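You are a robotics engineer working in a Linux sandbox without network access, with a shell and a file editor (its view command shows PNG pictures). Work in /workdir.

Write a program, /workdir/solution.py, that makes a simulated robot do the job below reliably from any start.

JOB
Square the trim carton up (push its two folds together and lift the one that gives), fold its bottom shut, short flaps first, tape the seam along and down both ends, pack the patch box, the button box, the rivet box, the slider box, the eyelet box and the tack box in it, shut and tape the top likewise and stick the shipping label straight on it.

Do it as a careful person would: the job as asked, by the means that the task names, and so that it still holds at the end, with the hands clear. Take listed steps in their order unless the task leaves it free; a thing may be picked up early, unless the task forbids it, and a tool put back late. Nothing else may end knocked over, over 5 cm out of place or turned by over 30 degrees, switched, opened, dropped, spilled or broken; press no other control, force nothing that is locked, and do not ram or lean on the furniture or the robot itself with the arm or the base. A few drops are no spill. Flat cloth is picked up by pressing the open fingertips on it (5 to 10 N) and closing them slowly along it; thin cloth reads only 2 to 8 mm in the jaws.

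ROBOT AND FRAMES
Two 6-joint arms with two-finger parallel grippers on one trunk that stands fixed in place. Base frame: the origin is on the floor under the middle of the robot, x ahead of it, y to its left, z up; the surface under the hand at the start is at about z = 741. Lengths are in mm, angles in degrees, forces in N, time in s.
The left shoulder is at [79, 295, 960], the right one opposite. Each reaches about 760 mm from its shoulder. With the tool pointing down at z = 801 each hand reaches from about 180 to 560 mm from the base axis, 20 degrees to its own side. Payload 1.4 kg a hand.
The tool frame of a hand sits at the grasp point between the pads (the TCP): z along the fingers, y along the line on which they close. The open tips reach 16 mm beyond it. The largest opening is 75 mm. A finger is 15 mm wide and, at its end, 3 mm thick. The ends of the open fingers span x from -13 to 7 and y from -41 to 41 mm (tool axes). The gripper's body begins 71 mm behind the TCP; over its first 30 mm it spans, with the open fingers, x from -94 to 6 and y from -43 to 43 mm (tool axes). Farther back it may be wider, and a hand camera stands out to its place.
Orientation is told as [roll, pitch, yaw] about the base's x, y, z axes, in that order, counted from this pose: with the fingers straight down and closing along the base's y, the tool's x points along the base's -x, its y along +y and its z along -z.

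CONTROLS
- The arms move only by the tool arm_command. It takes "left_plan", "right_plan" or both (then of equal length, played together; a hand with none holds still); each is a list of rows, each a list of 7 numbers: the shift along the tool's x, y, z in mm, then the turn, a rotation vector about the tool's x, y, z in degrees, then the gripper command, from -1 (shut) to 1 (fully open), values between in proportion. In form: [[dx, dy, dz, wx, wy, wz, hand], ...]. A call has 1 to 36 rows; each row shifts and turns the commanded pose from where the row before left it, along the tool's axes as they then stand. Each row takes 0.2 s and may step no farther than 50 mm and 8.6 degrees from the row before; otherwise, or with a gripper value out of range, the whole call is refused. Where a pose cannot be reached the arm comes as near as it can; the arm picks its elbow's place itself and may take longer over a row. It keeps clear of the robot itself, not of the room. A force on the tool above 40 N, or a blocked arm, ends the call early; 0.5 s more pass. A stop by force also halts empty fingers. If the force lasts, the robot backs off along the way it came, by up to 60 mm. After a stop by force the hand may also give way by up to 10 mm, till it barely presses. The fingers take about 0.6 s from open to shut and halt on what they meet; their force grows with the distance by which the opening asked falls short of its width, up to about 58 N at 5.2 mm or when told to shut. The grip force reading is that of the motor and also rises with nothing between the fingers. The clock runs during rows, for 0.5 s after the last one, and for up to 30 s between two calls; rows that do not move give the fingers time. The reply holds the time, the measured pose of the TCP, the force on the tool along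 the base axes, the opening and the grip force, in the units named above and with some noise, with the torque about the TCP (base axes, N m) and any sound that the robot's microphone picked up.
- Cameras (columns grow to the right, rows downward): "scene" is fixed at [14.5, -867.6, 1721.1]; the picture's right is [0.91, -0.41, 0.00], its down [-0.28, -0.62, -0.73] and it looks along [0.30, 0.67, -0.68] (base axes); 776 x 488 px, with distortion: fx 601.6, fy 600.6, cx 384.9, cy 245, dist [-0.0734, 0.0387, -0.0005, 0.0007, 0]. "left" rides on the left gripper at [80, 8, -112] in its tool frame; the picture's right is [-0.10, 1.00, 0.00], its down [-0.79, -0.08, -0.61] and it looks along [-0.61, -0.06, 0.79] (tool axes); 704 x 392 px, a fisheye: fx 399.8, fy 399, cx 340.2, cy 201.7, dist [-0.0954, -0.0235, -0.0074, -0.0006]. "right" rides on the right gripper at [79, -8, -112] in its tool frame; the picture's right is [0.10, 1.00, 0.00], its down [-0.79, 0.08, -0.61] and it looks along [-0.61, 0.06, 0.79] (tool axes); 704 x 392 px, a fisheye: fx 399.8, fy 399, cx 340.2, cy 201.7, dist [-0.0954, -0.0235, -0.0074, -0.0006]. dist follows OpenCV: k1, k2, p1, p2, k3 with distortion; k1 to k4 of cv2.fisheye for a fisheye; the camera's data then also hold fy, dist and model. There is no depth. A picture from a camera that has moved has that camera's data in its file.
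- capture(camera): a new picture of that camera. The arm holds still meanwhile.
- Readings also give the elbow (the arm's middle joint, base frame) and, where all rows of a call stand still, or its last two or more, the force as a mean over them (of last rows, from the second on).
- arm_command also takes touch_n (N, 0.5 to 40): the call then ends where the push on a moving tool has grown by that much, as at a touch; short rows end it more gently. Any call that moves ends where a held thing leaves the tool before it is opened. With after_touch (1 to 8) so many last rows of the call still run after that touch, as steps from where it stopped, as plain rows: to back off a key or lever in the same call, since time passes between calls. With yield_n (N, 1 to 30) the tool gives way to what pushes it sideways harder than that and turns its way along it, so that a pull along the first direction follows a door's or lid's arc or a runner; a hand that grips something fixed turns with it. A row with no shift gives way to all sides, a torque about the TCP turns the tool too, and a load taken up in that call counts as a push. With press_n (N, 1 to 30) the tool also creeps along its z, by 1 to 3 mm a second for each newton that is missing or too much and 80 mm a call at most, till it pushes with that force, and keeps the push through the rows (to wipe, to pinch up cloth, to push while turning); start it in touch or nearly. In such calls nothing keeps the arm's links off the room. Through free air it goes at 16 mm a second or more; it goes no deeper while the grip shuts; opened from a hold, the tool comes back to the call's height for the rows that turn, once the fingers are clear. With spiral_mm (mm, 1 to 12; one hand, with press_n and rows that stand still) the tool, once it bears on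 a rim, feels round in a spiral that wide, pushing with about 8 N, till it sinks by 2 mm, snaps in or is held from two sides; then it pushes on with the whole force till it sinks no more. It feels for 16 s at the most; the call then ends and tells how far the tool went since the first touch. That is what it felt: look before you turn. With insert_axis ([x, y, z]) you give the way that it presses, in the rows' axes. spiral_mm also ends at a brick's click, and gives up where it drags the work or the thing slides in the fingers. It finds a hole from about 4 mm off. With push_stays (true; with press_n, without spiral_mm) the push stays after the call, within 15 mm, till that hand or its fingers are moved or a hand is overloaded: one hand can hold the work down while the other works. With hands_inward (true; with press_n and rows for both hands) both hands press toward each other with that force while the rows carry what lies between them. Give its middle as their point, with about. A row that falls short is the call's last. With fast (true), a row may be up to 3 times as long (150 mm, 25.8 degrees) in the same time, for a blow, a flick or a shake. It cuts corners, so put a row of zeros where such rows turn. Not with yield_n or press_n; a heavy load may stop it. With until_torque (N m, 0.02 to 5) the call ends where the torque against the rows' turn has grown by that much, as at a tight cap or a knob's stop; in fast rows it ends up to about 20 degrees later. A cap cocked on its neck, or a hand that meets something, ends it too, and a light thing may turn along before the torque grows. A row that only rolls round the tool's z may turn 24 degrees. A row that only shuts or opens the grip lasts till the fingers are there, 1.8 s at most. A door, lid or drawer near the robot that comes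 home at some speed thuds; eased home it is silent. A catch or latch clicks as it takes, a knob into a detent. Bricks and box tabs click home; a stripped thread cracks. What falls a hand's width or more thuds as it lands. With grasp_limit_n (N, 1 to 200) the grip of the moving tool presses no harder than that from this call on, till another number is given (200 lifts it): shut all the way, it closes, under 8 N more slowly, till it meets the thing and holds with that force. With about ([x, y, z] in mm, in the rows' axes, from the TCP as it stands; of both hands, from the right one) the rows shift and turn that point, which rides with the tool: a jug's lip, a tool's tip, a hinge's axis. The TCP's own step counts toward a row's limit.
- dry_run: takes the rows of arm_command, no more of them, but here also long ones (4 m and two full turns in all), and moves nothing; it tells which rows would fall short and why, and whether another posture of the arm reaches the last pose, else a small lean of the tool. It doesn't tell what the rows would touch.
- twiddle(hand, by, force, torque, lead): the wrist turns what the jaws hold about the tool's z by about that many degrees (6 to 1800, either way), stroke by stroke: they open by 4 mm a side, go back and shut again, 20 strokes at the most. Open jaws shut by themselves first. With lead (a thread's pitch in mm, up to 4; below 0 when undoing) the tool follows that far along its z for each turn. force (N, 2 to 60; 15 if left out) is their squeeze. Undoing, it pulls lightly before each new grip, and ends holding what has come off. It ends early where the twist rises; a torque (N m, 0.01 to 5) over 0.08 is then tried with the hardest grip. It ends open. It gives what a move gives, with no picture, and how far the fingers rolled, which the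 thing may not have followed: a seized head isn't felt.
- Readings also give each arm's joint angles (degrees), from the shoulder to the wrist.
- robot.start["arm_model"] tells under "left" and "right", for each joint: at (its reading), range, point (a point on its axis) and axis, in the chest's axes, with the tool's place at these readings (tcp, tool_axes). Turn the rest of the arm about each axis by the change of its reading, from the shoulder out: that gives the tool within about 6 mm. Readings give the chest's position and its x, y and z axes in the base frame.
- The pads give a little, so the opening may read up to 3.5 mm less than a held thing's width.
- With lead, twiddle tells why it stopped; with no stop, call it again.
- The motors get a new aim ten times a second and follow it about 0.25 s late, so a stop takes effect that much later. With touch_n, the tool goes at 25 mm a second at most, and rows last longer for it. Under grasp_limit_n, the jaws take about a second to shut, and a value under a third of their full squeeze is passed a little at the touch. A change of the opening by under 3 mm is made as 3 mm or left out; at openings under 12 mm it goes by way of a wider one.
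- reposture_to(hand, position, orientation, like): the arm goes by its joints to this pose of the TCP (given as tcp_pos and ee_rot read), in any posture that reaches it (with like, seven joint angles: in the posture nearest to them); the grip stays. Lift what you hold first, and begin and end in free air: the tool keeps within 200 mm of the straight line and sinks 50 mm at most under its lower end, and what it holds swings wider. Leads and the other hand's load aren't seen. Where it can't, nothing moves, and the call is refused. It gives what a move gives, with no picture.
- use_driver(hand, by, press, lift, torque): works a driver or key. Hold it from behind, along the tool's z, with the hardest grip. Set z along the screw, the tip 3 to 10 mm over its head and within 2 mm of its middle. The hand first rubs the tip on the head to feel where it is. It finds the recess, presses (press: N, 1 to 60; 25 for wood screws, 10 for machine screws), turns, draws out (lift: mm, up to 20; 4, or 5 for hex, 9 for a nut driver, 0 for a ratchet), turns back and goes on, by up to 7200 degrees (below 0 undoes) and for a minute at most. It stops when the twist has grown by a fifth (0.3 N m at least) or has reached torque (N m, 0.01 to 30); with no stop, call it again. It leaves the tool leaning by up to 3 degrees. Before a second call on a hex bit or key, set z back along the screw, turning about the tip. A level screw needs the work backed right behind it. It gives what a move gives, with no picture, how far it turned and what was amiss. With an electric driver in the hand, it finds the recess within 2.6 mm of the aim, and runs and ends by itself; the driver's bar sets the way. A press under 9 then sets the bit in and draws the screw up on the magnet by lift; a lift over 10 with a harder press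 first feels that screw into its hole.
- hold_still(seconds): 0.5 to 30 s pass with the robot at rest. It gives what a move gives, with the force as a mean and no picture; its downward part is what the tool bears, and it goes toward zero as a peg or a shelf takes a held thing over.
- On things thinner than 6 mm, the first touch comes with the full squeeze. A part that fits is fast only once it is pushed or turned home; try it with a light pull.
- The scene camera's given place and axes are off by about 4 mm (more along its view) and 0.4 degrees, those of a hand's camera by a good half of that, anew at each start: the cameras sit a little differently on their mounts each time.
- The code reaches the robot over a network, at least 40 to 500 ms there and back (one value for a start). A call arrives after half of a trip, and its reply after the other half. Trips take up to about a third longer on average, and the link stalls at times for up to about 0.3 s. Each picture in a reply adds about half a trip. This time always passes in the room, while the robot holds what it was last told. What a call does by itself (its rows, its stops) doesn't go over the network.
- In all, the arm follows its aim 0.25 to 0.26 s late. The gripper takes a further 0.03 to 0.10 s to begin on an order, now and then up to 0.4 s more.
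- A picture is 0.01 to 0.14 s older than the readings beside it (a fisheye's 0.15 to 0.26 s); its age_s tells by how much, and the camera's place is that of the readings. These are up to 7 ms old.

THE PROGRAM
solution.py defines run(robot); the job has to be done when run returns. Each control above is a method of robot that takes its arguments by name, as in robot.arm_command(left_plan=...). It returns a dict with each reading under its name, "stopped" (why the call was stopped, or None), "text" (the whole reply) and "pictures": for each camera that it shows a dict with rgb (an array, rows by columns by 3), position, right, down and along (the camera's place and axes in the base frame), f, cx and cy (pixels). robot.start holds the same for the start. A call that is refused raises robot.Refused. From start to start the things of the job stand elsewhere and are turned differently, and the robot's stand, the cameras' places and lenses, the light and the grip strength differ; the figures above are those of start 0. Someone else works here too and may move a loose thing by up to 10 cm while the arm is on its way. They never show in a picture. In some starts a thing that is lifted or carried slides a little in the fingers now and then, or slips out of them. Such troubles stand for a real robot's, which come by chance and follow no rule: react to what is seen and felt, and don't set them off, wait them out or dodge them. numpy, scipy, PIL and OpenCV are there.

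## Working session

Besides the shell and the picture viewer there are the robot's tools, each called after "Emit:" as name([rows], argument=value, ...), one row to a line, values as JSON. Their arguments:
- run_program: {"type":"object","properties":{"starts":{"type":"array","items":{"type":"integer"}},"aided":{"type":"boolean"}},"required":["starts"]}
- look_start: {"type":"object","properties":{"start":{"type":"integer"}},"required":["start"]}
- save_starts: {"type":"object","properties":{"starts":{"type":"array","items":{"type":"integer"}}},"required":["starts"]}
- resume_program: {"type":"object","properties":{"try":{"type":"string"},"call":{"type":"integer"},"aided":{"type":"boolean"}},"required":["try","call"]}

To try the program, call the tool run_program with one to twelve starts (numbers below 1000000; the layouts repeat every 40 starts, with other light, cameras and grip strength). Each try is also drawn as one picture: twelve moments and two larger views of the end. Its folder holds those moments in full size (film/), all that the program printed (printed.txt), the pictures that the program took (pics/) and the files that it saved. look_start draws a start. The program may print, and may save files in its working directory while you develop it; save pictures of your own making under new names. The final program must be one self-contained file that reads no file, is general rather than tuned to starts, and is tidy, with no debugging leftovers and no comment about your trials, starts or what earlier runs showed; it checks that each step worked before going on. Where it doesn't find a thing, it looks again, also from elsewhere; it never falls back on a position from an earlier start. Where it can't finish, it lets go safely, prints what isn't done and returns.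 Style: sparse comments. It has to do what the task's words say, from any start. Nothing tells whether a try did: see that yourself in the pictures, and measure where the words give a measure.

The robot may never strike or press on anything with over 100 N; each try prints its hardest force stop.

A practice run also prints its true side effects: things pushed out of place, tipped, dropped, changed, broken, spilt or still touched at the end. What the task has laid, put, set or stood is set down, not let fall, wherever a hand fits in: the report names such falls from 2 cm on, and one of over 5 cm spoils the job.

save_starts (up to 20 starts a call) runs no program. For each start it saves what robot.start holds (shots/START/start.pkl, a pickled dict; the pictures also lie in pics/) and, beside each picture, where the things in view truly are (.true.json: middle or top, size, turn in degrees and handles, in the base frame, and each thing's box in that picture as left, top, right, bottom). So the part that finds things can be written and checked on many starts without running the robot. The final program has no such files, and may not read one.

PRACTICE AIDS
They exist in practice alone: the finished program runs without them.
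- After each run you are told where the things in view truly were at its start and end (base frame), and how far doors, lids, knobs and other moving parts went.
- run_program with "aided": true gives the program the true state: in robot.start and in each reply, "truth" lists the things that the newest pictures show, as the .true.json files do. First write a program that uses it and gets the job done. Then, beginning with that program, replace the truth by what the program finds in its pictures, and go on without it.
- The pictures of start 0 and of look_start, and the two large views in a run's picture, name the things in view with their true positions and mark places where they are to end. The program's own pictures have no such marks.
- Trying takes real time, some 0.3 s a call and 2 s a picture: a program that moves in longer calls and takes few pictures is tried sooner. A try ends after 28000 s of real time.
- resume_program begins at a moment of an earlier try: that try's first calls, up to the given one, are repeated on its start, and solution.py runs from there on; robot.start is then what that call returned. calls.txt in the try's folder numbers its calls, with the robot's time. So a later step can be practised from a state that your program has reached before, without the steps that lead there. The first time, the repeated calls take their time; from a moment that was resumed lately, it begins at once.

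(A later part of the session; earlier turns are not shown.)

```bash
cd /workdir; cat > k18.py <<'E'
from dev2 import *
a=arms(7)
SZ={'patch':(68,50,36),'button':(65,45,34),'rivet':(60,42,30),'slider':(60,42,30),'eyelet':(55,40,28),'tack':(55,40,28)}
def feas(s,p,close,lean):
    x=np.cross(close,-EZ); z=-EZ*cos(lean)-x*sin(lean); R=axes(z,x)
    q=a.solve(s,p,R)
    return q is not None and a.kin[s].margin(q)>6 and a.solve(s,p+EZ*50,R) is not None
for st in range(20):
    T=truth(st); o='%2d'%st
    t=T['trim carton']; o+=' C%s/%d'%(I(t['centre'][:2]),t['yaw']+90)
    for n in SZ:
        t=T.get(n+' box')
        if not t: o+=' | %s ?'%n; continue
        p=V(*t['centre'])+EZ*10; L=rz(t['yaw'])@EX
        if t['size'][0]<t['size'][1]: L=np.cross(EZ,L)
        r=''
        for close in (L,np.cross(EZ,L)):
            best='-'
            for lean in (0,10,20,30,40,50,60):
                ok=[s[0] for s in SIDES if any(feas(s,p,close*k,lean*j) for k in (1,-1) for j in (1,-1))]
                if ok: best='%s%d'%(''.join(ok),lean); break
            r+=' '+best
        o+=' | %s%s'%(I(p[:2]),r)
    print(o)
print(truth(0)['patch box'])
E
time python3 k18.py
```

```text
 0 C466,-51/6 | 420,376 l0 l0 | 430,225 l0 l0 | 296,271 l0 l0 | 338,183 l0 l0 | 531,209 l0 l0 | 624,232 l30 l30
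 1 C342,-19/-7 | 456,438 l0 l0 | 512,243 l0 l0 | 247,388 l0 l0 | 533,341 l0 l0 | 378,281 l0 l0 | 584,-9 r30 l30
 2 C453,23/5 | 511,215 l0 l0 | 377,221 l0 l0 | 315,308 l0 l0 | 503,320 l0 l0 | 622,213 - l30 | 385,351 l0 l0
 3 C462,-82/3 | 710,221 l50 - | 416,364 l0 l0 | 369,121 l0 l0 | 369,206 l0 l0 | 551,203 l0 l10 | 584,285 l10 l0
 4 C383,-156/3 | 352,107 l0 l0 | 420,200 l0 l0 | 263,120 lr0 lr0 | 604,83 l40 l30 | 646,258 l40 l30 | 450,108 l0 l0
 5 C466,71/2 | 614,432 l30 l30 | 502,502 l0 l0 | 321,325 l0 l0 | 412,406 l0 l0 | 521,358 l0 l0 | 708,171 - l50Traceback (most recent call last):
  File "/workdir/k18.py", line 10, in <module>
    t=T['trim carton']; o+=' C%s/%d'%(I(t['centre'][:2]),t['yaw']+90)
      ~^^^^^^^^^^^^^^^
KeyError: 'trim carton'

real	0m39.745s
user	0m39.743s
sys	0m0.064s
```

```bash
cd /workdir; ls; ls runs | tail -5; wc -l src/*.py devlib.py h1.py mk.py dev2.py; cat src/a_math.py
```

```text
base.py
bot0.py
c1.py
c2.py
c3.py
c4.py
c5.py
c6.py
c7.py
c8.py
c9.py
crop.py
dev.py
dev2.py
devlib.py
geo.py
h1.py
k10.py
k11.py
k12.py
k13.py
k14.py
k15.py
k16.py
k17.py
k18.py
k9.py
last.sh
lastpic.sh
mk.py
mont.py
old
pics
runs
shots
solution.py
src
start0
t1.py
t2.py
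tmp
vw.py
048_start7
049_start7
050_start7
051_start7
052_start7
  181 src/a_math.py
  268 src/b_arms.py
   68 src/c_calib.py
  107 devlib.py
  178 h1.py
   69 mk.py
   24 dev2.py
  895 total
import math
import numpy as np
import cv2
from scipy.optimize import least_squares
from scipy.spatial.distance import cdist
from scipy.spatial.transform import Rotation as Rot

R_DOWN = np.diag([-1.0, 1.0, -1.0])
EX, EY, EZ = np.eye(3)
SIDES = ("left", "right")
OTHER = {"left": "right", "right": "left"}
SIGN = {"left": 1, "right": -1}
TABLE = 741.0
OPEN, SHUT = 1.0, -1.0


class Failed(Exception):
    pass


def cos(deg):
    return math.cos(math.radians(deg))


def sin(deg):
    return math.sin(math.radians(deg))


def norm(v):
    return float(np.linalg.norm(v))


def V(*a):
    return np.array(a, float)


def unit(v):
    v = np.asarray(v, float)
    return v / np.linalg.norm(v)


def turn(axis, deg):
    return Rot.from_rotvec(unit(axis) * math.radians(deg)).as_matrix()


def rz(deg):
    return turn(EZ, deg)


def rpy(r, p, y):
    return Rot.from_euler("xyz", [r, p, y], degrees=True).as_matrix() @ R_DOWN


def to_rpy(R):
    return Rot.from_matrix(R @ R_DOWN.T).as_euler("xyz", degrees=True)


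def rotvec(R):
    return np.degrees(Rot.from_matrix(R).as_rotvec())


def from_rotvec(w):
    return Rot.from_rotvec(np.radians(w)).as_matrix()


def axes(z, x):
    """Tool orientation with fingers along z and the camera side toward x."""
    z = unit(z)
    x = unit(np.asarray(x, float) - z * np.dot(x, z))
    return np.column_stack([x, np.cross(z, x), z])


def wrap(a, period=360.0):
    return (a + period / 2) % period - period / 2


class Kin:
    """Forward and inverse kinematics of one arm, base frame."""
    J = [0, 1, 3, 4, 5, 6]

    def __init__(self, model, chest):
        self.at = np.array(model["at"])[self.J]
        self.lim = np.array(model["range"])[self.J]
        self.pt = np.array(model["point"])[self.J] + chest
        self.ax = np.array([unit(model["axis"][j]) for j in self.J])
        self.tcp = np.array(model["tcp"]) + chest
        self.R0 = Rot.from_matrix(np.array(model["tool_axes"]).T).as_matrix()
        self.K = [np.array([[0, -a[2], a[1]], [a[2], 0, -a[0]], [-a[1], a[0], 0]]) for a in self.ax]
        self.base = np.zeros(3)

    def chain(self, q):
        R, t = np.eye(3), self.base
        pts, axs = [], []
        for i in range(6):
            pts.append(R @ self.pt[i] + t)
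            axs.append(R @ self.ax[i])
            a = math.radians(q[i] - self.at[i])
            Ri = np.eye(3) + math.sin(a) * self.K[i] + (1 - math.cos(a)) * self.K[i] @ self.K[i]
            t = t + R @ (self.pt[i] - Ri @ self.pt[i])
            R = R @ Ri
        return R @ self.tcp + t, R @ self.R0, np.array(pts), np.array(axs)

    def jac(self, q):
        p, R, pts, axs = self.chain(q)
        return p, R, np.vstack([np.cross(axs, p - pts).T, axs.T])

    def ik(self, p, R, q, n=40):
        q = np.array(q, float)
        W = V(1, 1, 1, 200, 200, 200)
        for _ in range(n):
            pc, Rc, J = self.jac(q)
            e = np.r_[p - pc, Rot.from_matrix(R @ Rc.T).as_rotvec()] * W
            if np.abs(e).max() < 0.05:
                break
            J = J * W[:, None]
            dq = np.degrees(np.linalg.solve(J.T @ J + 50 * np.eye(6), J.T @ e))
            q = np.clip(q + dq * min(1, 25 / np.abs(dq).max()), self.lim[:, 0], self.lim[:, 1])
        return q, float(np.linalg.norm(e))

    def sag(self, q):
        """How far the links and gears give under their own weight, in degrees a joint."""
        p, R, pts, axs = self.chain(q)
        masses = ((1.3, (pts[1] + pts[2]) / 2), (1.0, (pts[2] + pts[3]) / 2), (0.45, (pts[3] + pts[4]) / 2), (0.35, pts[5]),
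                  (0.7, p + R @ V(-35, 0, -90)))
        torque = np.zeros(6)
        for j, (mass, at) in enumerate(masses, 2):
            arm = at - pts[:j]
            torque[:j] += (axs[:j, 1] * arm[:, 0] - axs[:j, 0] * arm[:, 1]) * mass * 0.00981
        return V(0, 0.07, 0, 0.34, 0.55, 0) * torque + V(0, -0.08, 0.13, 0.13, 0.1, 0) * np.tanh(torque / 0.05)

    def margin(self, q):
        return float(np.minimum(q - self.lim[:, 0], self.lim[:, 1] - q).min())


class Cam:
    """One picture with its camera model; R's columns are right, down, along."""

    def __init__(self, pic):
        self.rgb = np.asarray(pic["rgb"])
        self.p = np.array(pic["position"], float)
        self.R = Rot.from_matrix(np.column_stack([pic["right"], pic["down"], pic["along"]])).as_matrix()
        self.f = V(pic["f"], pic.get("fy", pic["f"]))
        self.c = V(pic["cx"], pic["cy"])
        self.k = np.array(pic["dist"], float)
        self.fish = pic["model"] == "fisheye"
        self.h, self.w = self.rgb.shape[:2]

    def local(self, X):
        k = self.k
        if self.fish:
            r = np.hypot(X[..., 0], X[..., 1]) + 1e-9
            t = np.arctan2(r, X[..., 2])
            t2 = np.minimum(t, 1.25) ** 2
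            d = t * (1 + t2 * (k[0] + t2 * (k[1] + t2 * (k[2] + t2 * k[3]))))
            return X[..., :2] * (d / r)[..., None] * self.f + self.c
        z = np.maximum(X[..., 2], 1.0)
        x, y = X[..., 0] / z, X[..., 1] / z
        r2 = np.minimum(x * x + y * y, 1.5)
        s = 1 + r2 * (k[0] + r2 * (k[1] + r2 * k[4]))
        u = x * s + 2 * k[2] * x * y + k[3] * (r2 + 2 * x * x)
        v = y * s + k[2] * (r2 + 2 * y * y) + 2 * k[3] * x * y
        return np.stack([u, v], -1) * self.f + self.c

    def project(self, P):
        return self.local((np.asarray(P, float) - self.p) @ self.R)

    def rays(self, uv):
        uv = np.asarray(uv, float)
        K = np.array([[self.f[0], 0, self.c[0]], [0, self.f[1], self.c[1]], [0, 0, 1]])
        fn = cv2.fisheye.undistortPoints if self.fish else cv2.undistortPoints
        xy = fn(uv.reshape(-1, 1, 2), K, self.k).reshape(uv.shape)
        d = np.concatenate([xy, np.ones(xy.shape[:-1] + (1,))], -1) @ self.R.T
        return d / np.linalg.norm(d, axis=-1, keepdims=True)

    def hit(self, uv, z):
        d = self.rays(uv)
        return self.p + d * ((z - self.p[2]) / d[..., 2])[..., None]

    def sample(self, P, img=None):
        uv = self.project(P).astype(np.float32)
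        return cv2.remap(self.rgb if img is None else img, uv[..., 0], uv[..., 1], cv2.INTER_LINEAR)
```

```bash
cd /workdir; cat src/b_arms.py
```

```text
# ---------------------------------------------------------------- arms

STIFFNESS = V(80, 80, 80, 10, 10, 10) * 1000
FRICTION = V(0.6, 1.0, 1.0, 0.25, 0.15, 0.15) * 1000
PLAY = V(-0.45, -0.05, -0.03, -0.06, -0.03, -0.14)
REST = V(-20, 10, 85, 60, 90, 0)


def block(centre, half, R=np.eye(3)):
    return np.asarray(centre, float), R, np.asarray(half, float)


def hand_spheres(width):
    """Rows of x, y, z and radius that cover the hand, in its tool frame."""
    S = []
    for z in (13, -3, -20, -37, -54):
        thick = 2 + (16 - z) * 0.1
        for x in np.linspace(4, -10 - (16 - z) * 0.93, 2 + (16 - z) // 22):
            S += [(x, s * (width / 2 + thick), z, thick) for s in (1, -1)]
    S += [(x, y, -86, 16) for x in np.linspace(-80, -8, 4) for y in (-29, 0, 29)]
    S += [(-44, 0, z, 42) for z in (-130, -165)]
    S += [(25, 0, -110, 12), (50, 0, -115, 12), (87, 0, -121, 34)]
    return np.array(S, float)


class Arms:
    """Moves the arms in true coordinates; a pose is (position, rotation[, grip])."""

    def __init__(self, robot):
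        self.robot = robot
        self.last = robot.start
        chest = np.array(robot.start["chest position"])
        self.nominal, self.kin = ({s: Kin(robot.start["arm_model"][s], chest) for s in SIDES} for _ in range(2))
        self.sent = {s: self.reading(s) for s in SIDES}
        self.grip = {s: min(OPEN, self.width(s) / 37.5 - 1) for s in SIDES}
        self.load = {s: np.zeros((0, 4)) for s in SIDES}
        self.weight = {s: (0.0, np.zeros(3)) for s in SIDES}
        self.room = {"fixed": [block((700, 0, TABLE - 100), (560, 1500, 100)), block((42, 0, 765), (123, 430, 100)),
                               block((860, 0, 860), (140, 900, 160)), block((-48, 0, 1200), (45, 45, 400))]}
        self.correct({s: np.zeros(15) for s in SIDES})

    def correct(self, errors):
        self.error = errors
        for s, e in errors.items():
            self.kin[s].base, self.kin[s].lim = e[6:9], self.nominal[s].lim + e[:6, None] + V(2, -2)
        self.cmd = {s: self.kin[s].chain(self.aim(s))[:2] for s in SIDES}

    def reading(self, s):
        return np.array(self.last[s + "_tcp_pos"], float), rpy(*self.last[s + "_ee_rot"])

    def width(self, s):
        return self.last[s + "_grip_width"]

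    def motors(self, s, pose):
        return self.nominal[s].ik(*pose, np.array(self.last[s + "_joint angles"])[Kin.J])[0]

    def droop(self, s, q):
        """How far the motors give under what the hand carries."""
        weight, point = self.weight[s]
        return np.degrees(-weight * self.lever(s, q, point)[2] / STIFFNESS) if weight else 0.0

    def true(self, s, motors):
        q = motors + self.error[s][:6]
        return q + self.kin[s].sag(q)

    def aim(self, s):
        q = self.true(s, self.motors(s, self.sent[s]))
        return q + self.droop(s, q)

    def q(self, s):
        motors = self.motors(s, self.reading(s))
        return self.true(s, motors) + PLAY * (self.motors(s, self.sent[s]) - motors)

    def pose(self, s):
        return self.kin[s].chain(self.q(s))[:2]

    def solve(self, s, p, R):
        """Elbow-up joint angles for a pose, or None."""
        wrist = p + R @ V(-44, 0, -170)
        bearing = -SIGN[s] * math.degrees(math.atan2(wrist[1] - 300 * SIGN[s], wrist[0] - 60))
        seeds = [self.q(s)] + [V(bearing, 25, 100, j5, j6, j7) for j5, j6, j7 in
                               ((50, 90, 0), (40, 30, 80), (40, 30, -80), (-30, 90, 0), (30, 150, 70), (30, 150, -70))]
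        for seed in seeds:
            q, miss = self.kin[s].ik(p, R, seed)
            if miss < 0.5 and -45 < q[1] < 100 and q[2] > 15:
                return q
        return None

    def lever(self, s, q, point):
        _, R, J = self.kin[s].jac(q)
        return J[:3] + np.cross(J[3:].T, R @ point).T

    def force(self, s, point):
        """The force that the hand exerts at a point of the tool, from how far the joints lag."""
        q = self.true(s, self.motors(s, self.reading(s)))
        torque = STIFFNESS * np.radians(self.aim(s) - q)
        return np.linalg.lstsq(self.lever(s, q, point).T / FRICTION[:, None], torque / FRICTION, rcond=None)[0]

    def bend(self, s, pose, force, point):
        """The command that brings the soft arm to a pose while it exerts a force there."""
        q = self.solve(s, pose[0], pose[1])
        if q is None:
            raise Failed("a pose is out of reach")
        kin = self.kin[s]
        q = np.clip(q + np.degrees(self.lever(s, q, point).T @ force / STIFFNESS), kin.lim[:, 0] + 1, kin.lim[:, 1] - 1)
        return (*kin.chain(q)[:2], *pose[2:])

    def play(self, paths, **options):
        """Sends one row for each pose; returns why it was stopped, if it was."""
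        orders = {s: [] for s in paths}
        for s, path in paths.items():
            q = self.aim(s)
            for p, R, _ in path:
                q, miss = self.kin[s].ik(p, R, q)
                if miss > 1.5:
                    raise Failed("a pose is out of reach")
                orders[s].append(self.nominal[s].chain(q - self.error[s][:6] - self.kin[s].sag(q) - self.droop(s, q))[:2])
        for first in range(0, max(map(len, paths.values())), 36):
            plans = {s + "_plan": [] for s in paths}
            for s, path in paths.items():
                for (p, R), (*pose, grip) in zip(orders[s][first:first + 36], path[first:first + 36]):
                    p0, R0 = self.sent[s]
                    row = np.r_[R0.T @ (p - p0), rotvec(R0.T @ R)]
                    row *= min(1, 49.5 / (norm(row[:3]) + 1e-9), 8.5 / (norm(row[3:]) + 1e-9)) * (norm(row) > 0.2)
                    plans[s + "_plan"].append([*row.tolist(), float(np.clip(grip, SHUT, OPEN))])
                    self.sent[s] = p0 + R0 @ row[:3], R0 @ from_rotvec(row[3:])
                    self.cmd[s], self.grip[s] = tuple(pose), grip
            self.last = self.robot.arm_command(**plans, **options)
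            if self.last["stopped"]:
                self.sent.update({s: self.reading(s) for s in paths})
                self.correct(self.error)
                return self.last["stopped"]
        return None

    def go(self, step=30, rows=1, **options):
        """Straight lines through the poses given under left and right, in step with each other."""
        ways = {s: options.pop(s) for s in SIDES if s in options}
        ways = {s: w if isinstance(w, list) else [w] for s, w in ways.items()}
        at = {s: (*self.cmd[s], self.grip[s]) for s in ways}
        paths = {s: [] for s in ways}
        for k in range(max(map(len, ways.values()))):
            to = {s: (*w[min(k, len(w) - 1)], at[s][2])[:3] for s, w in ways.items()}
            spin = {s: rotvec(at[s][1].T @ to[s][1]) for s in ways}
            n = max([rows] + [math.ceil(max(norm(to[s][0] - at[s][0]) / step, norm(spin[s]) / min(8, step / 2))) for s in ways])
            for s in ways:
                paths[s] += [(at[s][0] + (to[s][0] - at[s][0]) * i / n, at[s][1] @ from_rotvec(spin[s] * i / n), to[s][2])
                             for i in range(1, n + 1)]
            at = to
        return self.play(paths, **options)

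    def jaws(self, s, grip, **options):
        self.go(rows=3, **{s: (*self.cmd[s], grip)}, **options)
        return self.width(s)

    def shift(self, s, by, **options):
        return self.go(**{s: (self.cmd[s][0] + by, self.cmd[s][1])}, **options)

    def spheres(self, s, q):
        p, R, joints, _ = self.kin[s].chain(q)
        hand = np.vstack([hand_spheres(37.5 * (self.grip[s] + 1)), self.load[s]])
        links = np.vstack([joints[4], (joints[3] + joints[4]) / 2, np.linspace(joints[3], joints[2], 7),
                           np.linspace(joints[2], joints[1], 5)[1:], [joints[0] + EZ * z for z in (-10, -70)]])
        return np.vstack([hand[:, :3] @ R.T + p, links]), np.r_[hand[:, 3], np.full(len(links), 38)]

    def clearance(self, qs, moving):
        boxes = [b for group in self.room.values() for b in group]
        centre, turned, half = (np.array(a) for a in zip(*boxes))
        body = {s: self.spheres(s, q) for s, q in qs.items()}
        (P, r), (Q, t) = body["left"], body["right"]
        least = (cdist(P, Q) - r[:, None] - t).min() - 10
        for s in moving:
            P, r = body[s]
            outside = np.abs(np.einsum("bpi,bij->bpj", P[:-2] - centre[:, None], turned)) - half[:, None]
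            least = min(least, (np.linalg.norm(np.maximum(outside, 0), axis=2) - r[:-2]).min(),
                        (cdist(P[:-13], P[-6:]) - r[:-13, None] - r[-6:]).min())
        return least

    def route(self, goals, margin, tries):
        """A smooth curve in joint space that keeps clear of the room and the other arm."""
        now = {s: self.aim(s) for s in SIDES}
        ends = [self.clearance(now, goals), self.clearance({**now, **goals}, goals)]
        if ends[1] < 0:
            return None
        rng = np.random.default_rng(0)
        for attempt in range(tries):
            spread = V(22, 14, 22, 35, 35, 30) * min(1.5, attempt / 30)
            knots = {s: np.array([now[s], *np.clip([now[s] + (q - now[s]) * f + rng.normal(size=6) * spread for f in (1 / 3, 2 / 3)],
                                                  self.kin[s].lim[:, 0] + 4, self.kin[s].lim[:, 1] - 4), q]) for s, q in goals.items()}

            def curve(t, knots=knots):
                return {s: V((1 - t) ** 3, 3 * t * (1 - t) ** 2, 3 * t * t * (1 - t), t ** 3) @ k for s, k in knots.items()}

            if all(self.clearance({**now, **curve(t)}, goals) >= min(margin, ends[0] - 3 + 100 * t, ends[1] - 3 + 100 * (1 - t))
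                   for t in (np.arange(1, 37) * 17 % 37) / 37):
                return curve
        return None

    def travel(self, speed=1.0, margin=28, **targets):
        """Moves through free air to poses or joint angles, with the grip as it is."""
        goals = {s: t if isinstance(t, np.ndarray) else self.solve(s, t[0], t[1]) for s, t in targets.items()}
        if any(q is None for q in goals.values()):
            raise Failed("a pose is out of reach")
        curve = self.route(goals, margin, 150 if len(goals) > 1 else 500)
        if curve is None and len(goals) > 1:
            for s, q in goals.items():
                self.travel(speed, margin, **{s: q})
            return
        curve = curve or self.route(goals, margin / 2, 500)
        if curve is None:
            raise Failed("no free way for the arm")
        fine = np.linspace(0, 1, 41)
        poses = [[self.kin[s].chain(q)[:2] for s, q in curve(t).items()] for t in fine]
        length = np.cumsum([0] + [1e-6 + max(max(norm(b[0] - a[0]) / 44, norm(rotvec(a[1].T @ b[1])) / 7.5) for a, b in zip(*pair))
                                  for pair in zip(poses, poses[1:])])
        pace = np.ones(math.ceil(length[-1] / speed) + 1)
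        pace[[0, -1]] = 0.5
        times = np.interp(np.cumsum(pace) / pace.sum() * length[-1], length, fine)
        if self.play({s: [(*self.kin[s].chain(curve(t)[s])[:2], self.grip[s]) for t in times] for s in goals}):
            raise Failed("an arm was stopped on its way")

    def picture(self, camera):
        reply = self.robot.capture(camera=camera)
        self.last = {**self.last, **reply}
        cam = Cam(reply["pictures"][camera])
        if camera in SIDES:
            p, R = self.reading(camera)
            cam.side, cam.joints = camera, self.q(camera) - self.error[camera][:6]
            cam.mount = R.T @ (cam.p - p), R.T @ cam.R
            cam.p, cam.R = camera_pose(self.nominal[camera], cam, self.error[camera])
        return cam


def camera_pose(kin, cam, error):
    p, R = kin.chain(cam.joints + error[:6])[:2]
    return p + error[6:9] + R @ (cam.mount[0] + error[9:12]), R @ from_rotvec(error[12:]) @ cam.mount[1]


# ---------------------------------------------------------------- the carton's shape

LONG, SHORT, FLAP = 121.5, 86.5, 84.0
HINGE = (50.5, 47.0, 50.5, 47.0)


class Carton:
    """R's columns run along the seam, across it and toward the end being worked on.

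    Walls 0 to 3 face -R[:, 1], R[:, 0], R[:, 1] and -R[:, 0]; flaps 0 to 3 are theirs at that end, 4 to 7 at the other.
    """

    def __init__(self, centre, R, shear=90.0, flaps=(0,) * 8):
        self.centre, self.R, self.shear, self.flaps = np.array(centre, float), R, shear, np.array(flaps, float)

    def panels(self):
        """Centre, axes and half sizes of the four walls and eight flaps."""
        along, across, end = self.R.T
        slant = along * cos(self.shear) + across * sin(self.shear)
        walls, flaps = [], [None] * 8
        for i, (out, run, half) in enumerate(((-SHORT * slant, along, LONG), (LONG * along, slant, SHORT),
                                              (SHORT * slant, -along, LONG), (-LONG * along, -slant, SHORT))):
            inward = np.cross(end, run)
            walls.append(block(self.centre + out, (half, HINGE[i], 1.75), np.column_stack([run, end, inward])))
            for k, way in ((i, end), (i + 4, -end)):
                up = way * cos(self.flaps[k]) + inward * sin(self.flaps[k])
                flaps[k] = block(self.centre + out + way * HINGE[i] + up * FLAP / 2, (half - 3, FLAP / 2, 1.75),
                                 np.column_stack([run, up, np.cross(run, up)]))
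        return walls + flaps
```

```bash
cd /workdir; cat src/c_calib.py; cat devlib.py; cat mk.py; cat dev2.py; cat last.sh lastpic.sh
```

```text
# ---------------------------------------------------------------- self-calibration

# For each arm: joint zeros, shift of its base, shift and turn of its camera; and how far each may be off.
SPREAD = V(0.4, 0.5, 0.5, 4, 2.5, 4, 2, 2, 2, 2.4, 2.4, 2.4, 0.25, 0.25, 0.25)


def soften(r):
    """Residuals whose squares grow only slowly for outliers."""
    return np.sign(r) * np.sqrt(np.log1p(r * r))


def finger_mask(cam):
    """True where a hand camera sees past its own fingers, open or shut."""
    mask = np.hypot(*(np.mgrid[:cam.h, :cam.w][::-1] - cam.c[:, None, None])) < 0.86 * cam.f[0]
    mask = mask.astype(np.uint8)
    outline = [(90, 392), (90, 300), (225, 135), (275, 135), (275, 310), (415, 310), (415, 125), (470, 125), (615, 295), (615, 392)]
    return cv2.fillPoly(mask, [np.array(outline)], 0)


def keypoints(cam):
    grey = cv2.cvtColor(cam.rgb, cv2.COLOR_RGB2GRAY)
    points, words = cv2.SIFT_create(contrastThreshold=0.025).detectAndCompute(grey, finger_mask(cam))
    if len(points) < 2:
        return np.zeros((2, 3)), np.zeros((2, 128))
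    return cam.rays([k.pt for k in points]) @ cam.R, np.sqrt(words / words.sum(1, keepdims=True))


def ray_misses(places, turns, pairs):
    """By how many pixels the two rays of each matched point miss each other."""
    i, j = pairs[:, 0].astype(int), pairs[:, 1].astype(int)
    a, b = np.einsum("nij,nj->ni", turns[i], pairs[:, 2:5]), np.einsum("nij,nj->ni", turns[j], pairs[:, 5:8])
    base = places[j] - places[i]
    return 400 * (np.cross(a, b) * base).sum(1) / np.sqrt((np.cross(a, base) ** 2 + np.cross(b, base) ** 2).sum(1) + 1e-9)


def fit_errors(kin, views):
    """The arms' hidden errors, from hand pictures of the same still scene."""
    found = [keypoints(view) for view in views]
    pairs = []
    for i, (rays_i, words_i) in enumerate(found):
        for j, (rays_j, words_j) in enumerate(found[:i]):
            apart = np.sqrt(np.maximum(2 - 2 * words_i @ words_j.T, 0))
            best, two = apart.argmin(1), np.partition(apart, 1, axis=1)
            good = np.flatnonzero((two[:, 0] < 0.72 * two[:, 1]) & (apart.argmin(0)[best] == np.arange(len(best))))
            if len(good) >= 6:
                pairs += [(i, j, *rays_i[k], *rays_j[best[k]]) for k in good[::1 + len(good) // 60]]
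    if len(pairs) < 300:
        raise Failed("the hand cameras show too little to calibrate the arms")
    pairs = np.array(pairs)
    home = {s: kin[s].ik(V(400, 300 * SIGN[s], 800), R_DOWN, V(0, 40, 110, 30, 90, 0))[0] for s in SIDES}

    def errors(x):
        out = {s: e * SPREAD for s, e in zip(SIDES, x.reshape(2, -1))}
        for s, e in out.items():
            e[6:9] += kin[s].chain(home[s])[0] - kin[s].chain(home[s] + e[:6] + kin[s].sag(home[s]))[0]
        return out

    def misses(x):
        error = errors(x)
        places, turns = zip(*[camera_pose(kin[view.side], view, error[view.side]) for view in views])
        return ray_misses(np.array(places), np.array(turns), pairs)

    x = np.zeros(2 * len(SPREAD))
    for scale in (16, 5, 2, 0.8):
        x = least_squares(lambda x, scale=scale: np.r_[soften(misses(x) / scale) * 0.4, x], x, max_nfev=10).x
    return errors(x), float(np.median(np.abs(misses(x))))


# ======== dev only
import json, pickle, base64, traceback
np.set_printoptions(suppress=True, linewidth=200, precision=1)
_LOG = open("log.txt", "w")
_print = print
def print(*a):
    _print(*a, file=_LOG, flush=True)
def I(v):
    return ",".join("%d" % round(x) for x in np.ravel(v))
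KNOWN = ("taken","stopped","text","pictures","truth","time_s","chest position","chest axes")
class Rec:
    def __init__(self, r):
        self._r, self.n, self.a = r, RESUME["n"] if RESUME else 0, None
        self.start, self.Refused = r.start, r.Refused
        self.mock = hasattr(type(r), "mock")
        self.f = open("state.txt", "w"); self.mem = {}
        self.truth = {t["name"]: t for t in r.start.get("truth", [])}; self.cur = dict(self.truth)
        if RESUME:
            self.start.update({k: v for k, v in RESUME["last"].items() if k not in r.start})
            self.mem = pickle.loads(base64.b64decode(RESUME["mem"])) if isinstance(RESUME["mem"], str) else {}
        self.start.setdefault("arm_model", MODEL); self.start.setdefault("chest position", [0, 0, 960])
    def __getattr__(self, name):
        def call(**kw):
            out = getattr(self._r, name)(**kw)
            self.n += 1; a = self.a
            if name == "capture" and "truth" in out:
                self.cur = {t["name"]: t for t in out["truth"]}; self.truth.update(self.cur)
            if out.get("stopped"): print("  STOP #%d" % self.n, out["stopped"][:150])
            for k in out:
                if k not in KNOWN and not k.startswith(SIDES): print("  KEY #%d" % self.n, k, str(out[k])[:200])
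            cmd = {s: [a.sent[s][0].tolist(), a.sent[s][1].tolist()] for s in SIDES}
            if out.get("stopped"):
                for s in SIDES:
                    if s + "_plan" in kw: cmd[s] = [out[s + "_tcp_pos"], rpy(*out[s + "_ee_rot"]).tolist()]
            self.mem["_arms"] = (a.error, a.weight, a.load, a.room)
            last = {k: v for k, v in {**a.last, **out}.items() if k.startswith(SIDES) or k == "time_s"}
            self.f.write(json.dumps({"n": self.n, "cmd": cmd, "grip": a.grip, "last": last, "mem": base64.b64encode(pickle.dumps(self.mem)).decode(), "truth": list(self.cur.values()) if name == "capture" else None}) + "\n"); self.f.flush()
            return out
        return call
def attach(r, a):
    r.a = a
    if r.mock: r._r.a = a; r._r.rec = r
    if RESUME:
        if RESUME["cmd"]: a.sent = {s: (np.array(v[0]), np.array(v[1])) for s, v in RESUME["cmd"].items()}
        a.grip = RESUME["grip"]
        if "_arms" in r.mem:
            fixed = a.room["fixed"]; a.error, a.weight, a.load, a.room = r.mem["_arms"]; a.room["fixed"] = fixed
        a.correct(a.error)
    return a
def mkarms(robot):
    r = Rec(robot); return attach(r, Arms(r))
def true_carton(T, like):
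    """The true carton, labelled as near as possible to the carton 'like'."""
    names = ("front", "left", "back", "right")
    g = [v["now"] if "back" not in k else 180 - v["now"] for k, v in T.items() if k.endswith("wall") and k.startswith("trim")]
    g = g[0] if g else 90
    d = V(-cos(g), sin(g), 0) * 86.5
    L = {"front": -d, "back": d, "left": V(-121.5, 0, 0), "right": V(121.5, 0, 0)}
    d = V(cos(g), sin(g), 0) * 86.5; L["front"], L["back"] = -d, d
    A, B, W = [], [], []
    for n, t in T.items():
        k = n.split()
        if n == "trim carton": A.append(L["front"]); B.append(t["centre"])
        elif n.startswith("trim carton") and k[-1] == "wall": A.append(L[k[2]]); B.append(t["centre"])
        elif n.startswith("trim carton") and k[-1] == "flap":
            A.append(L[k[2]] + EZ * (50.5 if k[2] in ("front", "back") else 47) * (1 if k[3] == "top" else -1)); B.append(t["pivot"])
    if len(A) < 3: return None
    A, B = np.array(A, float), np.array(B, float)
    best = None
    for sx in (1, -1):
        A2 = A * V(sx, 1, 1)
        r, e = Rot.align_vectors(B - B.mean(0), A2 - A2.mean(0))
        if best is None or e < best[0] - 1 or (sx == HAND and e < best[0] + 1): best = (e, r.as_matrix(), A2, sx)
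    e, R, A2, sx = best
    c = B.mean(0) - R @ A2.mean(0)
    S = max((np.diag(s) for s in ((1, 1, 1), (-1, -1, 1), (1, -1, -1), (-1, 1, -1))), key=lambda S: np.trace(like.R.T @ R @ S))
    g = g if sx == 1 else 180 - g
    out = Carton(c, R @ S, g if S[2, 2] > 0 else 180 - g, like.flaps)
    for i, o in enumerate((-EY, EX, EY, -EX)):
        o = S @ o
        nm = "front" if o[1] < -.5 else "back" if o[1] > .5 else "right" if o[0] * sx > 0 else "left"
        for k, top in ((i, S[2, 2] > 0), (i + 4, S[2, 2] < 0)):
            t = T.get("trim carton %s %s flap" % (nm, "top" if top else "bottom"))
            if t: out.flaps[k] = t["now"]
    out.err = e
    return out
HAND = 1
def show(C):
    return "C %s yaw %.0f e3 %s shear %.0f flaps %s | %s" % (I(C.centre), math.degrees(math.atan2(-C.R[0, 0], C.R[1, 0])), I(C.R[:, 2] * 100), C.shear, I(C.flaps[:4]), I(C.flaps[4:]))
def see(a, C, cam="scene", quiet=False):
    a.picture(cam); r = a.robot
    if not r.mock:
        C = true_carton(r.cur, C) or C
        if not quiet: print("      #%d" % r.n, show(C), "e%.0f" % getattr(C, "err", -1))
    a.room["carton"] = C.panels()
    return C
def expect(a, C):
    a.room["carton"] = C.panels(); return C
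def rep(a, s, pt=V(0, 0, 16)):
    p, R = a.pose(s)
    return "%s %s rpy %s lag %s F %s w %.1f" % (s[0], I(p), I(to_rpy(R)), I(a.cmd[s][0] - p), I(a.force(s, pt)), a.width(s))
def cheat(a, start=7):
    a.correct({s: np.array(e) for s, e in CAL[start].items()})
MODEL = {'left': {'at': [14.68, 11.43, 0.0, 97.04, 71.39, 90.0, 14.83], 'range': [[-148.0, 173.0], [-88.0, 118.0], [0.0, 0.0], [2.0, 175.0], [-88.0, 88.0], [2.0, 178.0], [-118.0, 118.0]], 'point': [[60.0, 300.0, -40.9], [79.3, 294.9, 0.0], [79.3, 294.9, 0.0], [130.0, 281.6, 258.8], [373.1, 217.9, 238.0], [411.5, 207.9, 164.1], [373.4, 217.9, 128.7]], 'axis': [[0.0, 0.0, -1.0], [0.2535, 0.9673, 0.0], [0.0, 0.0, 0.0], [0.2535, 0.9673, 0.0], [0.2535, 0.9673, 0.0], [0.9673, -0.2535, 0.0024], [-0.0023, 0.0007, 1.0]], 'slides': [False, False, False, False, False, False, False], 'tcp': [329.7, 217.7, -2.4], 'tool_axes': [[-1.0, -0.0025, -0.0023], [-0.0025, 1.0, -0.0007], [0.0023, -0.0007, -1.0]]}, 'right': {'at': [44.82, 18.21, 0.0, 88.3, 73.09, 90.15, 44.75], 'range': [[-148.0, 173.0], [-88.0, 118.0], [0.0, 0.0], [2.0, 175.0], [-88.0, 88.0], [2.0, 178.0], [-118.0, 118.0]], 'point': [[60.0, -300.0, -40.9], [74.2, -285.9, 0.0], [74.2, -285.9, 0.0], [132.7, -227.7, 250.8], [311.4, -50.2, 238.7], [339.8, -22.0, 165.0], [312.0, -49.7, 129.4]], 'axis': [[0.0, 0.0, 1.0], [-0.7049, 0.7093, 0.0], [0.0, 0.0, 0.0], [-0.7049, 0.7093, 0.0], [-0.7049, 0.7093, 0.0], [-0.7093, -0.7049, -0.0071], [0.0069, 0.0031, -1.0]], 'slides': [False, False, False, False, False, False, False], 'tcp': [268.9, -49.3, -1.9], 'tool_axes': [[-1.0, -0.0012, -0.0069], [-0.0012, 1.0, 0.0031], [0.0069, 0.0031, -1.0]]}}
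CAL = {7: {'left': [-0.17, -0.04, -0.04, 3.93, -2.53, 6.23, 18.86, 10.68, -0.77, -0.96, -2.91, -1.42, -0.02, -0.05, 0.01], 'right': [0.37, -0.13, 0.49, -2.89, 1.5, 2.14, -4.93, 2.52, 8.0, 0.22, -0.99, -1.1, -0.01, 0.21, 0.02]}, 0: {'left': [0.39, -0.18, 0.08, 1.65, 0.78, -1.22, 10.36, -0.88, 0.05, 1.8, 1.4, 0.62, 0.08, -0.03, -0.0], 'right': [-0.25, -0.31, 0.45, 2.87, -0.54, -3.35, 16.4, 1.17, 1.84, 3.49, -2.03, -3.09, 0.21, -0.13, 0.01]}, 3: {'left': [0.01, -0.2, 0.03, 1.8, -0.18, 1.53, 10.63, 1.57, 1.6, -0.51, -1.45, 3.03, 0.01, 0.17, 0.01], 'right': [0.01, 0.33, 0.35, 0.39, -0.08, 1.91, 8.74, -2.2, 8.93, 1.74, 0.23, -3.52, 0.07, 0.12, -0.01]}, 12: {'left': [-0.34, -0.18, -0.38, -5.17, -1.56, -2.31, -21.37, 1.66, 3.42, -0.27, 0.84, -2.52, 0.08, 0.22, -0.02], 'right': [0.46, -0.71, 1.07, 4.68, 1.31, 0.37, 25.62, 2.5, 4.3, -1.1, 0.17, 1.53, 0.07, -0.43, -0.0]}}
"""mk.py test.py [try call]: builds solution.py and runs it on the mock."""
import sys, json, os, glob, traceback, time
R = None
if len(sys.argv) > 2:
    d = glob.glob("/workdir/runs/%03d_*" % int(sys.argv[2]))[0]
    R = [x for x in map(json.loads, open(d + "/state.txt")) if x["n"] == int(sys.argv[3])][0]
    R.pop("truth", None)
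src = "".join(open(f).read() for f in sorted(glob.glob("/workdir/src/*.py"))) + "\nRESUME = %r\n" % R + open("devlib.py").read() + open(sys.argv[1]).read()
open("solution.py", "w").write(src)
os.chdir("tmp")
M = {}
exec(compile(src, "/workdir/solution.py", "exec"), M)
import numpy as np, pickle
class Mock:
    mock = True
    class Refused(Exception): pass
    def __init__(s):
        d = pickle.load(open("/workdir/shots/%s/start.pkl" % os.environ.get("S", "7"), "rb"))
        s.start = d; s.t = 0
        s.kin = {h: M["Kin"](d["arm_model"][h], np.array(d["chest position"])) for h in M["SIDES"]}
        if R: d.update(R["last"])
        s.P = {h: (np.array(d[h + "_tcp_pos"], float), M["rpy"](*d[h + "_ee_rot"])) for h in M["SIDES"]}
        if R and R["cmd"]: s.P = {h: tuple(map(np.array, v)) for h, v in R["cmd"].items()}
        s.q = {h: s.kin[h].ik(*s.P[h], np.array(d[h + "_joint angles"])[M["Kin"].J])[0] for h in M["SIDES"]}
        s.w = {h: d[h + "_grip_width"] for h in M["SIDES"]}
        d.update(s.reply())
    def reply(s):
        d = {"stopped": None, "time_s": s.t, "text": ""}
        for h in M["SIDES"]:
            d.update({h + "_tcp_pos": s.P[h][0].tolist(), h + "_ee_rot": M["to_rpy"](s.P[h][1]).tolist(), h + "_force": [0,0,0], h + "_torque": [0,0,0], h + "_grip_width": s.w[h], h + "_joint angles": np.insert(s.q[h], 2, 0).tolist()})
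        return d
    def arm_command(s, left_plan=None, right_plan=None, **kw):
        plans = {h: r for h, r in (("left", left_plan), ("right", right_plan)) if r}
        low = {}; a = s.a
        def note(k, v, lim):
            if v < lim: low[k] = min(low.get(k, 99), round(v))
        for i in range(len(left_plan or right_plan)):
            for h, rows in plans.items():
                r = rows[i]
                assert np.linalg.norm(r[:3]) <= 50 and np.linalg.norm(r[3:6]) <= 8.6, r
                p, Rm = s.P[h]
                s.P[h] = p + Rm @ r[:3], Rm @ M["from_rotvec"](r[3:6]); s.w[h] = round(37.5 * (r[6] + 1))
                s.q[h] = s.kin[h].ik(*s.P[h], s.q[h])[0]
                note(h[0] + ":joint", s.kin[h].margin(s.q[h]), 5)
            B = {h: a.spheres(h, a.true(h, s.q[h]) + a.droop(h, s.q[h])) for h in M["SIDES"]}
            def lab(h, k):
                n = len(B[h][0]); nl = len(a.load[h]); nf = n - 15 - nl - 17
                return "finger" if k < nf else "body" if k < nf + 12 else "wrist" if k < nf + 14 else "cam" if k < nf + 17 else "load" if k < n - 15 else "arm"
            for h in plans:
                P, r = B[h]
                for g, boxes in a.room.items():
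                    for j, (c, Rb, half) in enumerate(boxes):
                        d = np.linalg.norm(np.maximum(np.abs((P[:-2] - c) @ Rb) - half, 0), axis=1) - r[:-2]
                        for k in np.where(d < 8)[0]:
                            if lab(h, k) != "finger" or g != "carton": note("%s:%s-%s%d" % (h[0], lab(h, k), g, j), d[k], 8)
                note(h[0] + ":self", (M["cdist"](P[:-13], P[-6:]) - r[:-13, None] - r[-6:]).min(), 15)
            d = M["cdist"](B["left"][0], B["right"][0]) - B["left"][1][:, None] - B["right"][1]
            i, j = np.unravel_index(d.argmin(), d.shape); note(lab("left", i) + "/" + lab("right", j), d.min(), 20)
        if low: M["print"]("!", "#%d" % (s.rec.n + 1), " ".join("%s=%d" % kv for kv in low.items()))
        s.t += 0.2 * len(left_plan or right_plan) + 0.8
        return s.reply()
    def hold_still(s, seconds): return s.reply()
    def capture(s, camera): return {"pictures": s.start["pictures"]}
t0 = time.time()
try:
    m = Mock(); M["run"](m); print("mock ok, %.0f s (cpu %.0f)" % (m.t, time.time() - t0))
except Exception:
    print("after call", m.rec.n, "".join(traceback.format_exc().splitlines(True)[-13:]))
print("".join(l for l in open("log.txt") if l.startswith("!") or os.environ.get("V")))
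import json,pickle,glob,sys
exec("".join(open(f).read() for f in sorted(glob.glob("/workdir/src/*.py"))))
np.set_printoptions(suppress=True,precision=1,linewidth=200)
def load(f):
    f=f[:-4] if f.endswith('.png') else f
    d=json.load(open(f+'.json')); d['rgb']=cv2.imread(f+'.png')[:,:,::-1].copy(); return Cam(d)
def start(s): return pickle.load(open(f'/workdir/shots/{s}/start.pkl','rb'))
def truth(s):
    T={}
    for c in ['scene','left','right']:
        for t in json.load(open(f'/workdir/shots/{s}/pics/000_{c}.true.json'))['things']: T[t['name']]=t
    return T
def save(f,ims,cols=None):
    if not isinstance(ims,list): ims=[ims]
    cols=cols or len(ims)
    ims=[np.dstack([i]*3) if i.ndim==2 else i for i in ims]
    h=max(i.shape[0] for i in ims); w=max(i.shape[1] for i in ims)
    ims=[np.pad(i,((0,h-i.shape[0]+2),(0,w-i.shape[1]+2),(0,0))) for i in ims]
    while len(ims)%cols: ims.append(ims[0]*0)
    cv2.imwrite(f,np.vstack([np.hstack(ims[k:k+cols]) for k in range(0,len(ims),cols)])[:,:,::-1])
class _R: pass
def arms(s=7):
    r=_R(); r.start=start(s); return Arms(r)
def I(v): return ",".join("%d" % round(x) for x in np.ravel(v))
#!/bin/bash
d=$(ls -d /workdir/runs/* | tail -1); echo $d; cat $d/log.txt; cp $d/film.png /workdir/tmp/film.png
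#!/bin/bash
d=$(ls -d /workdir/runs/* | tail -1); cat $d/log.txt; n=$(basename $d | cut -d_ -f1); python3 /workdir/vw.py $n "$@"
```

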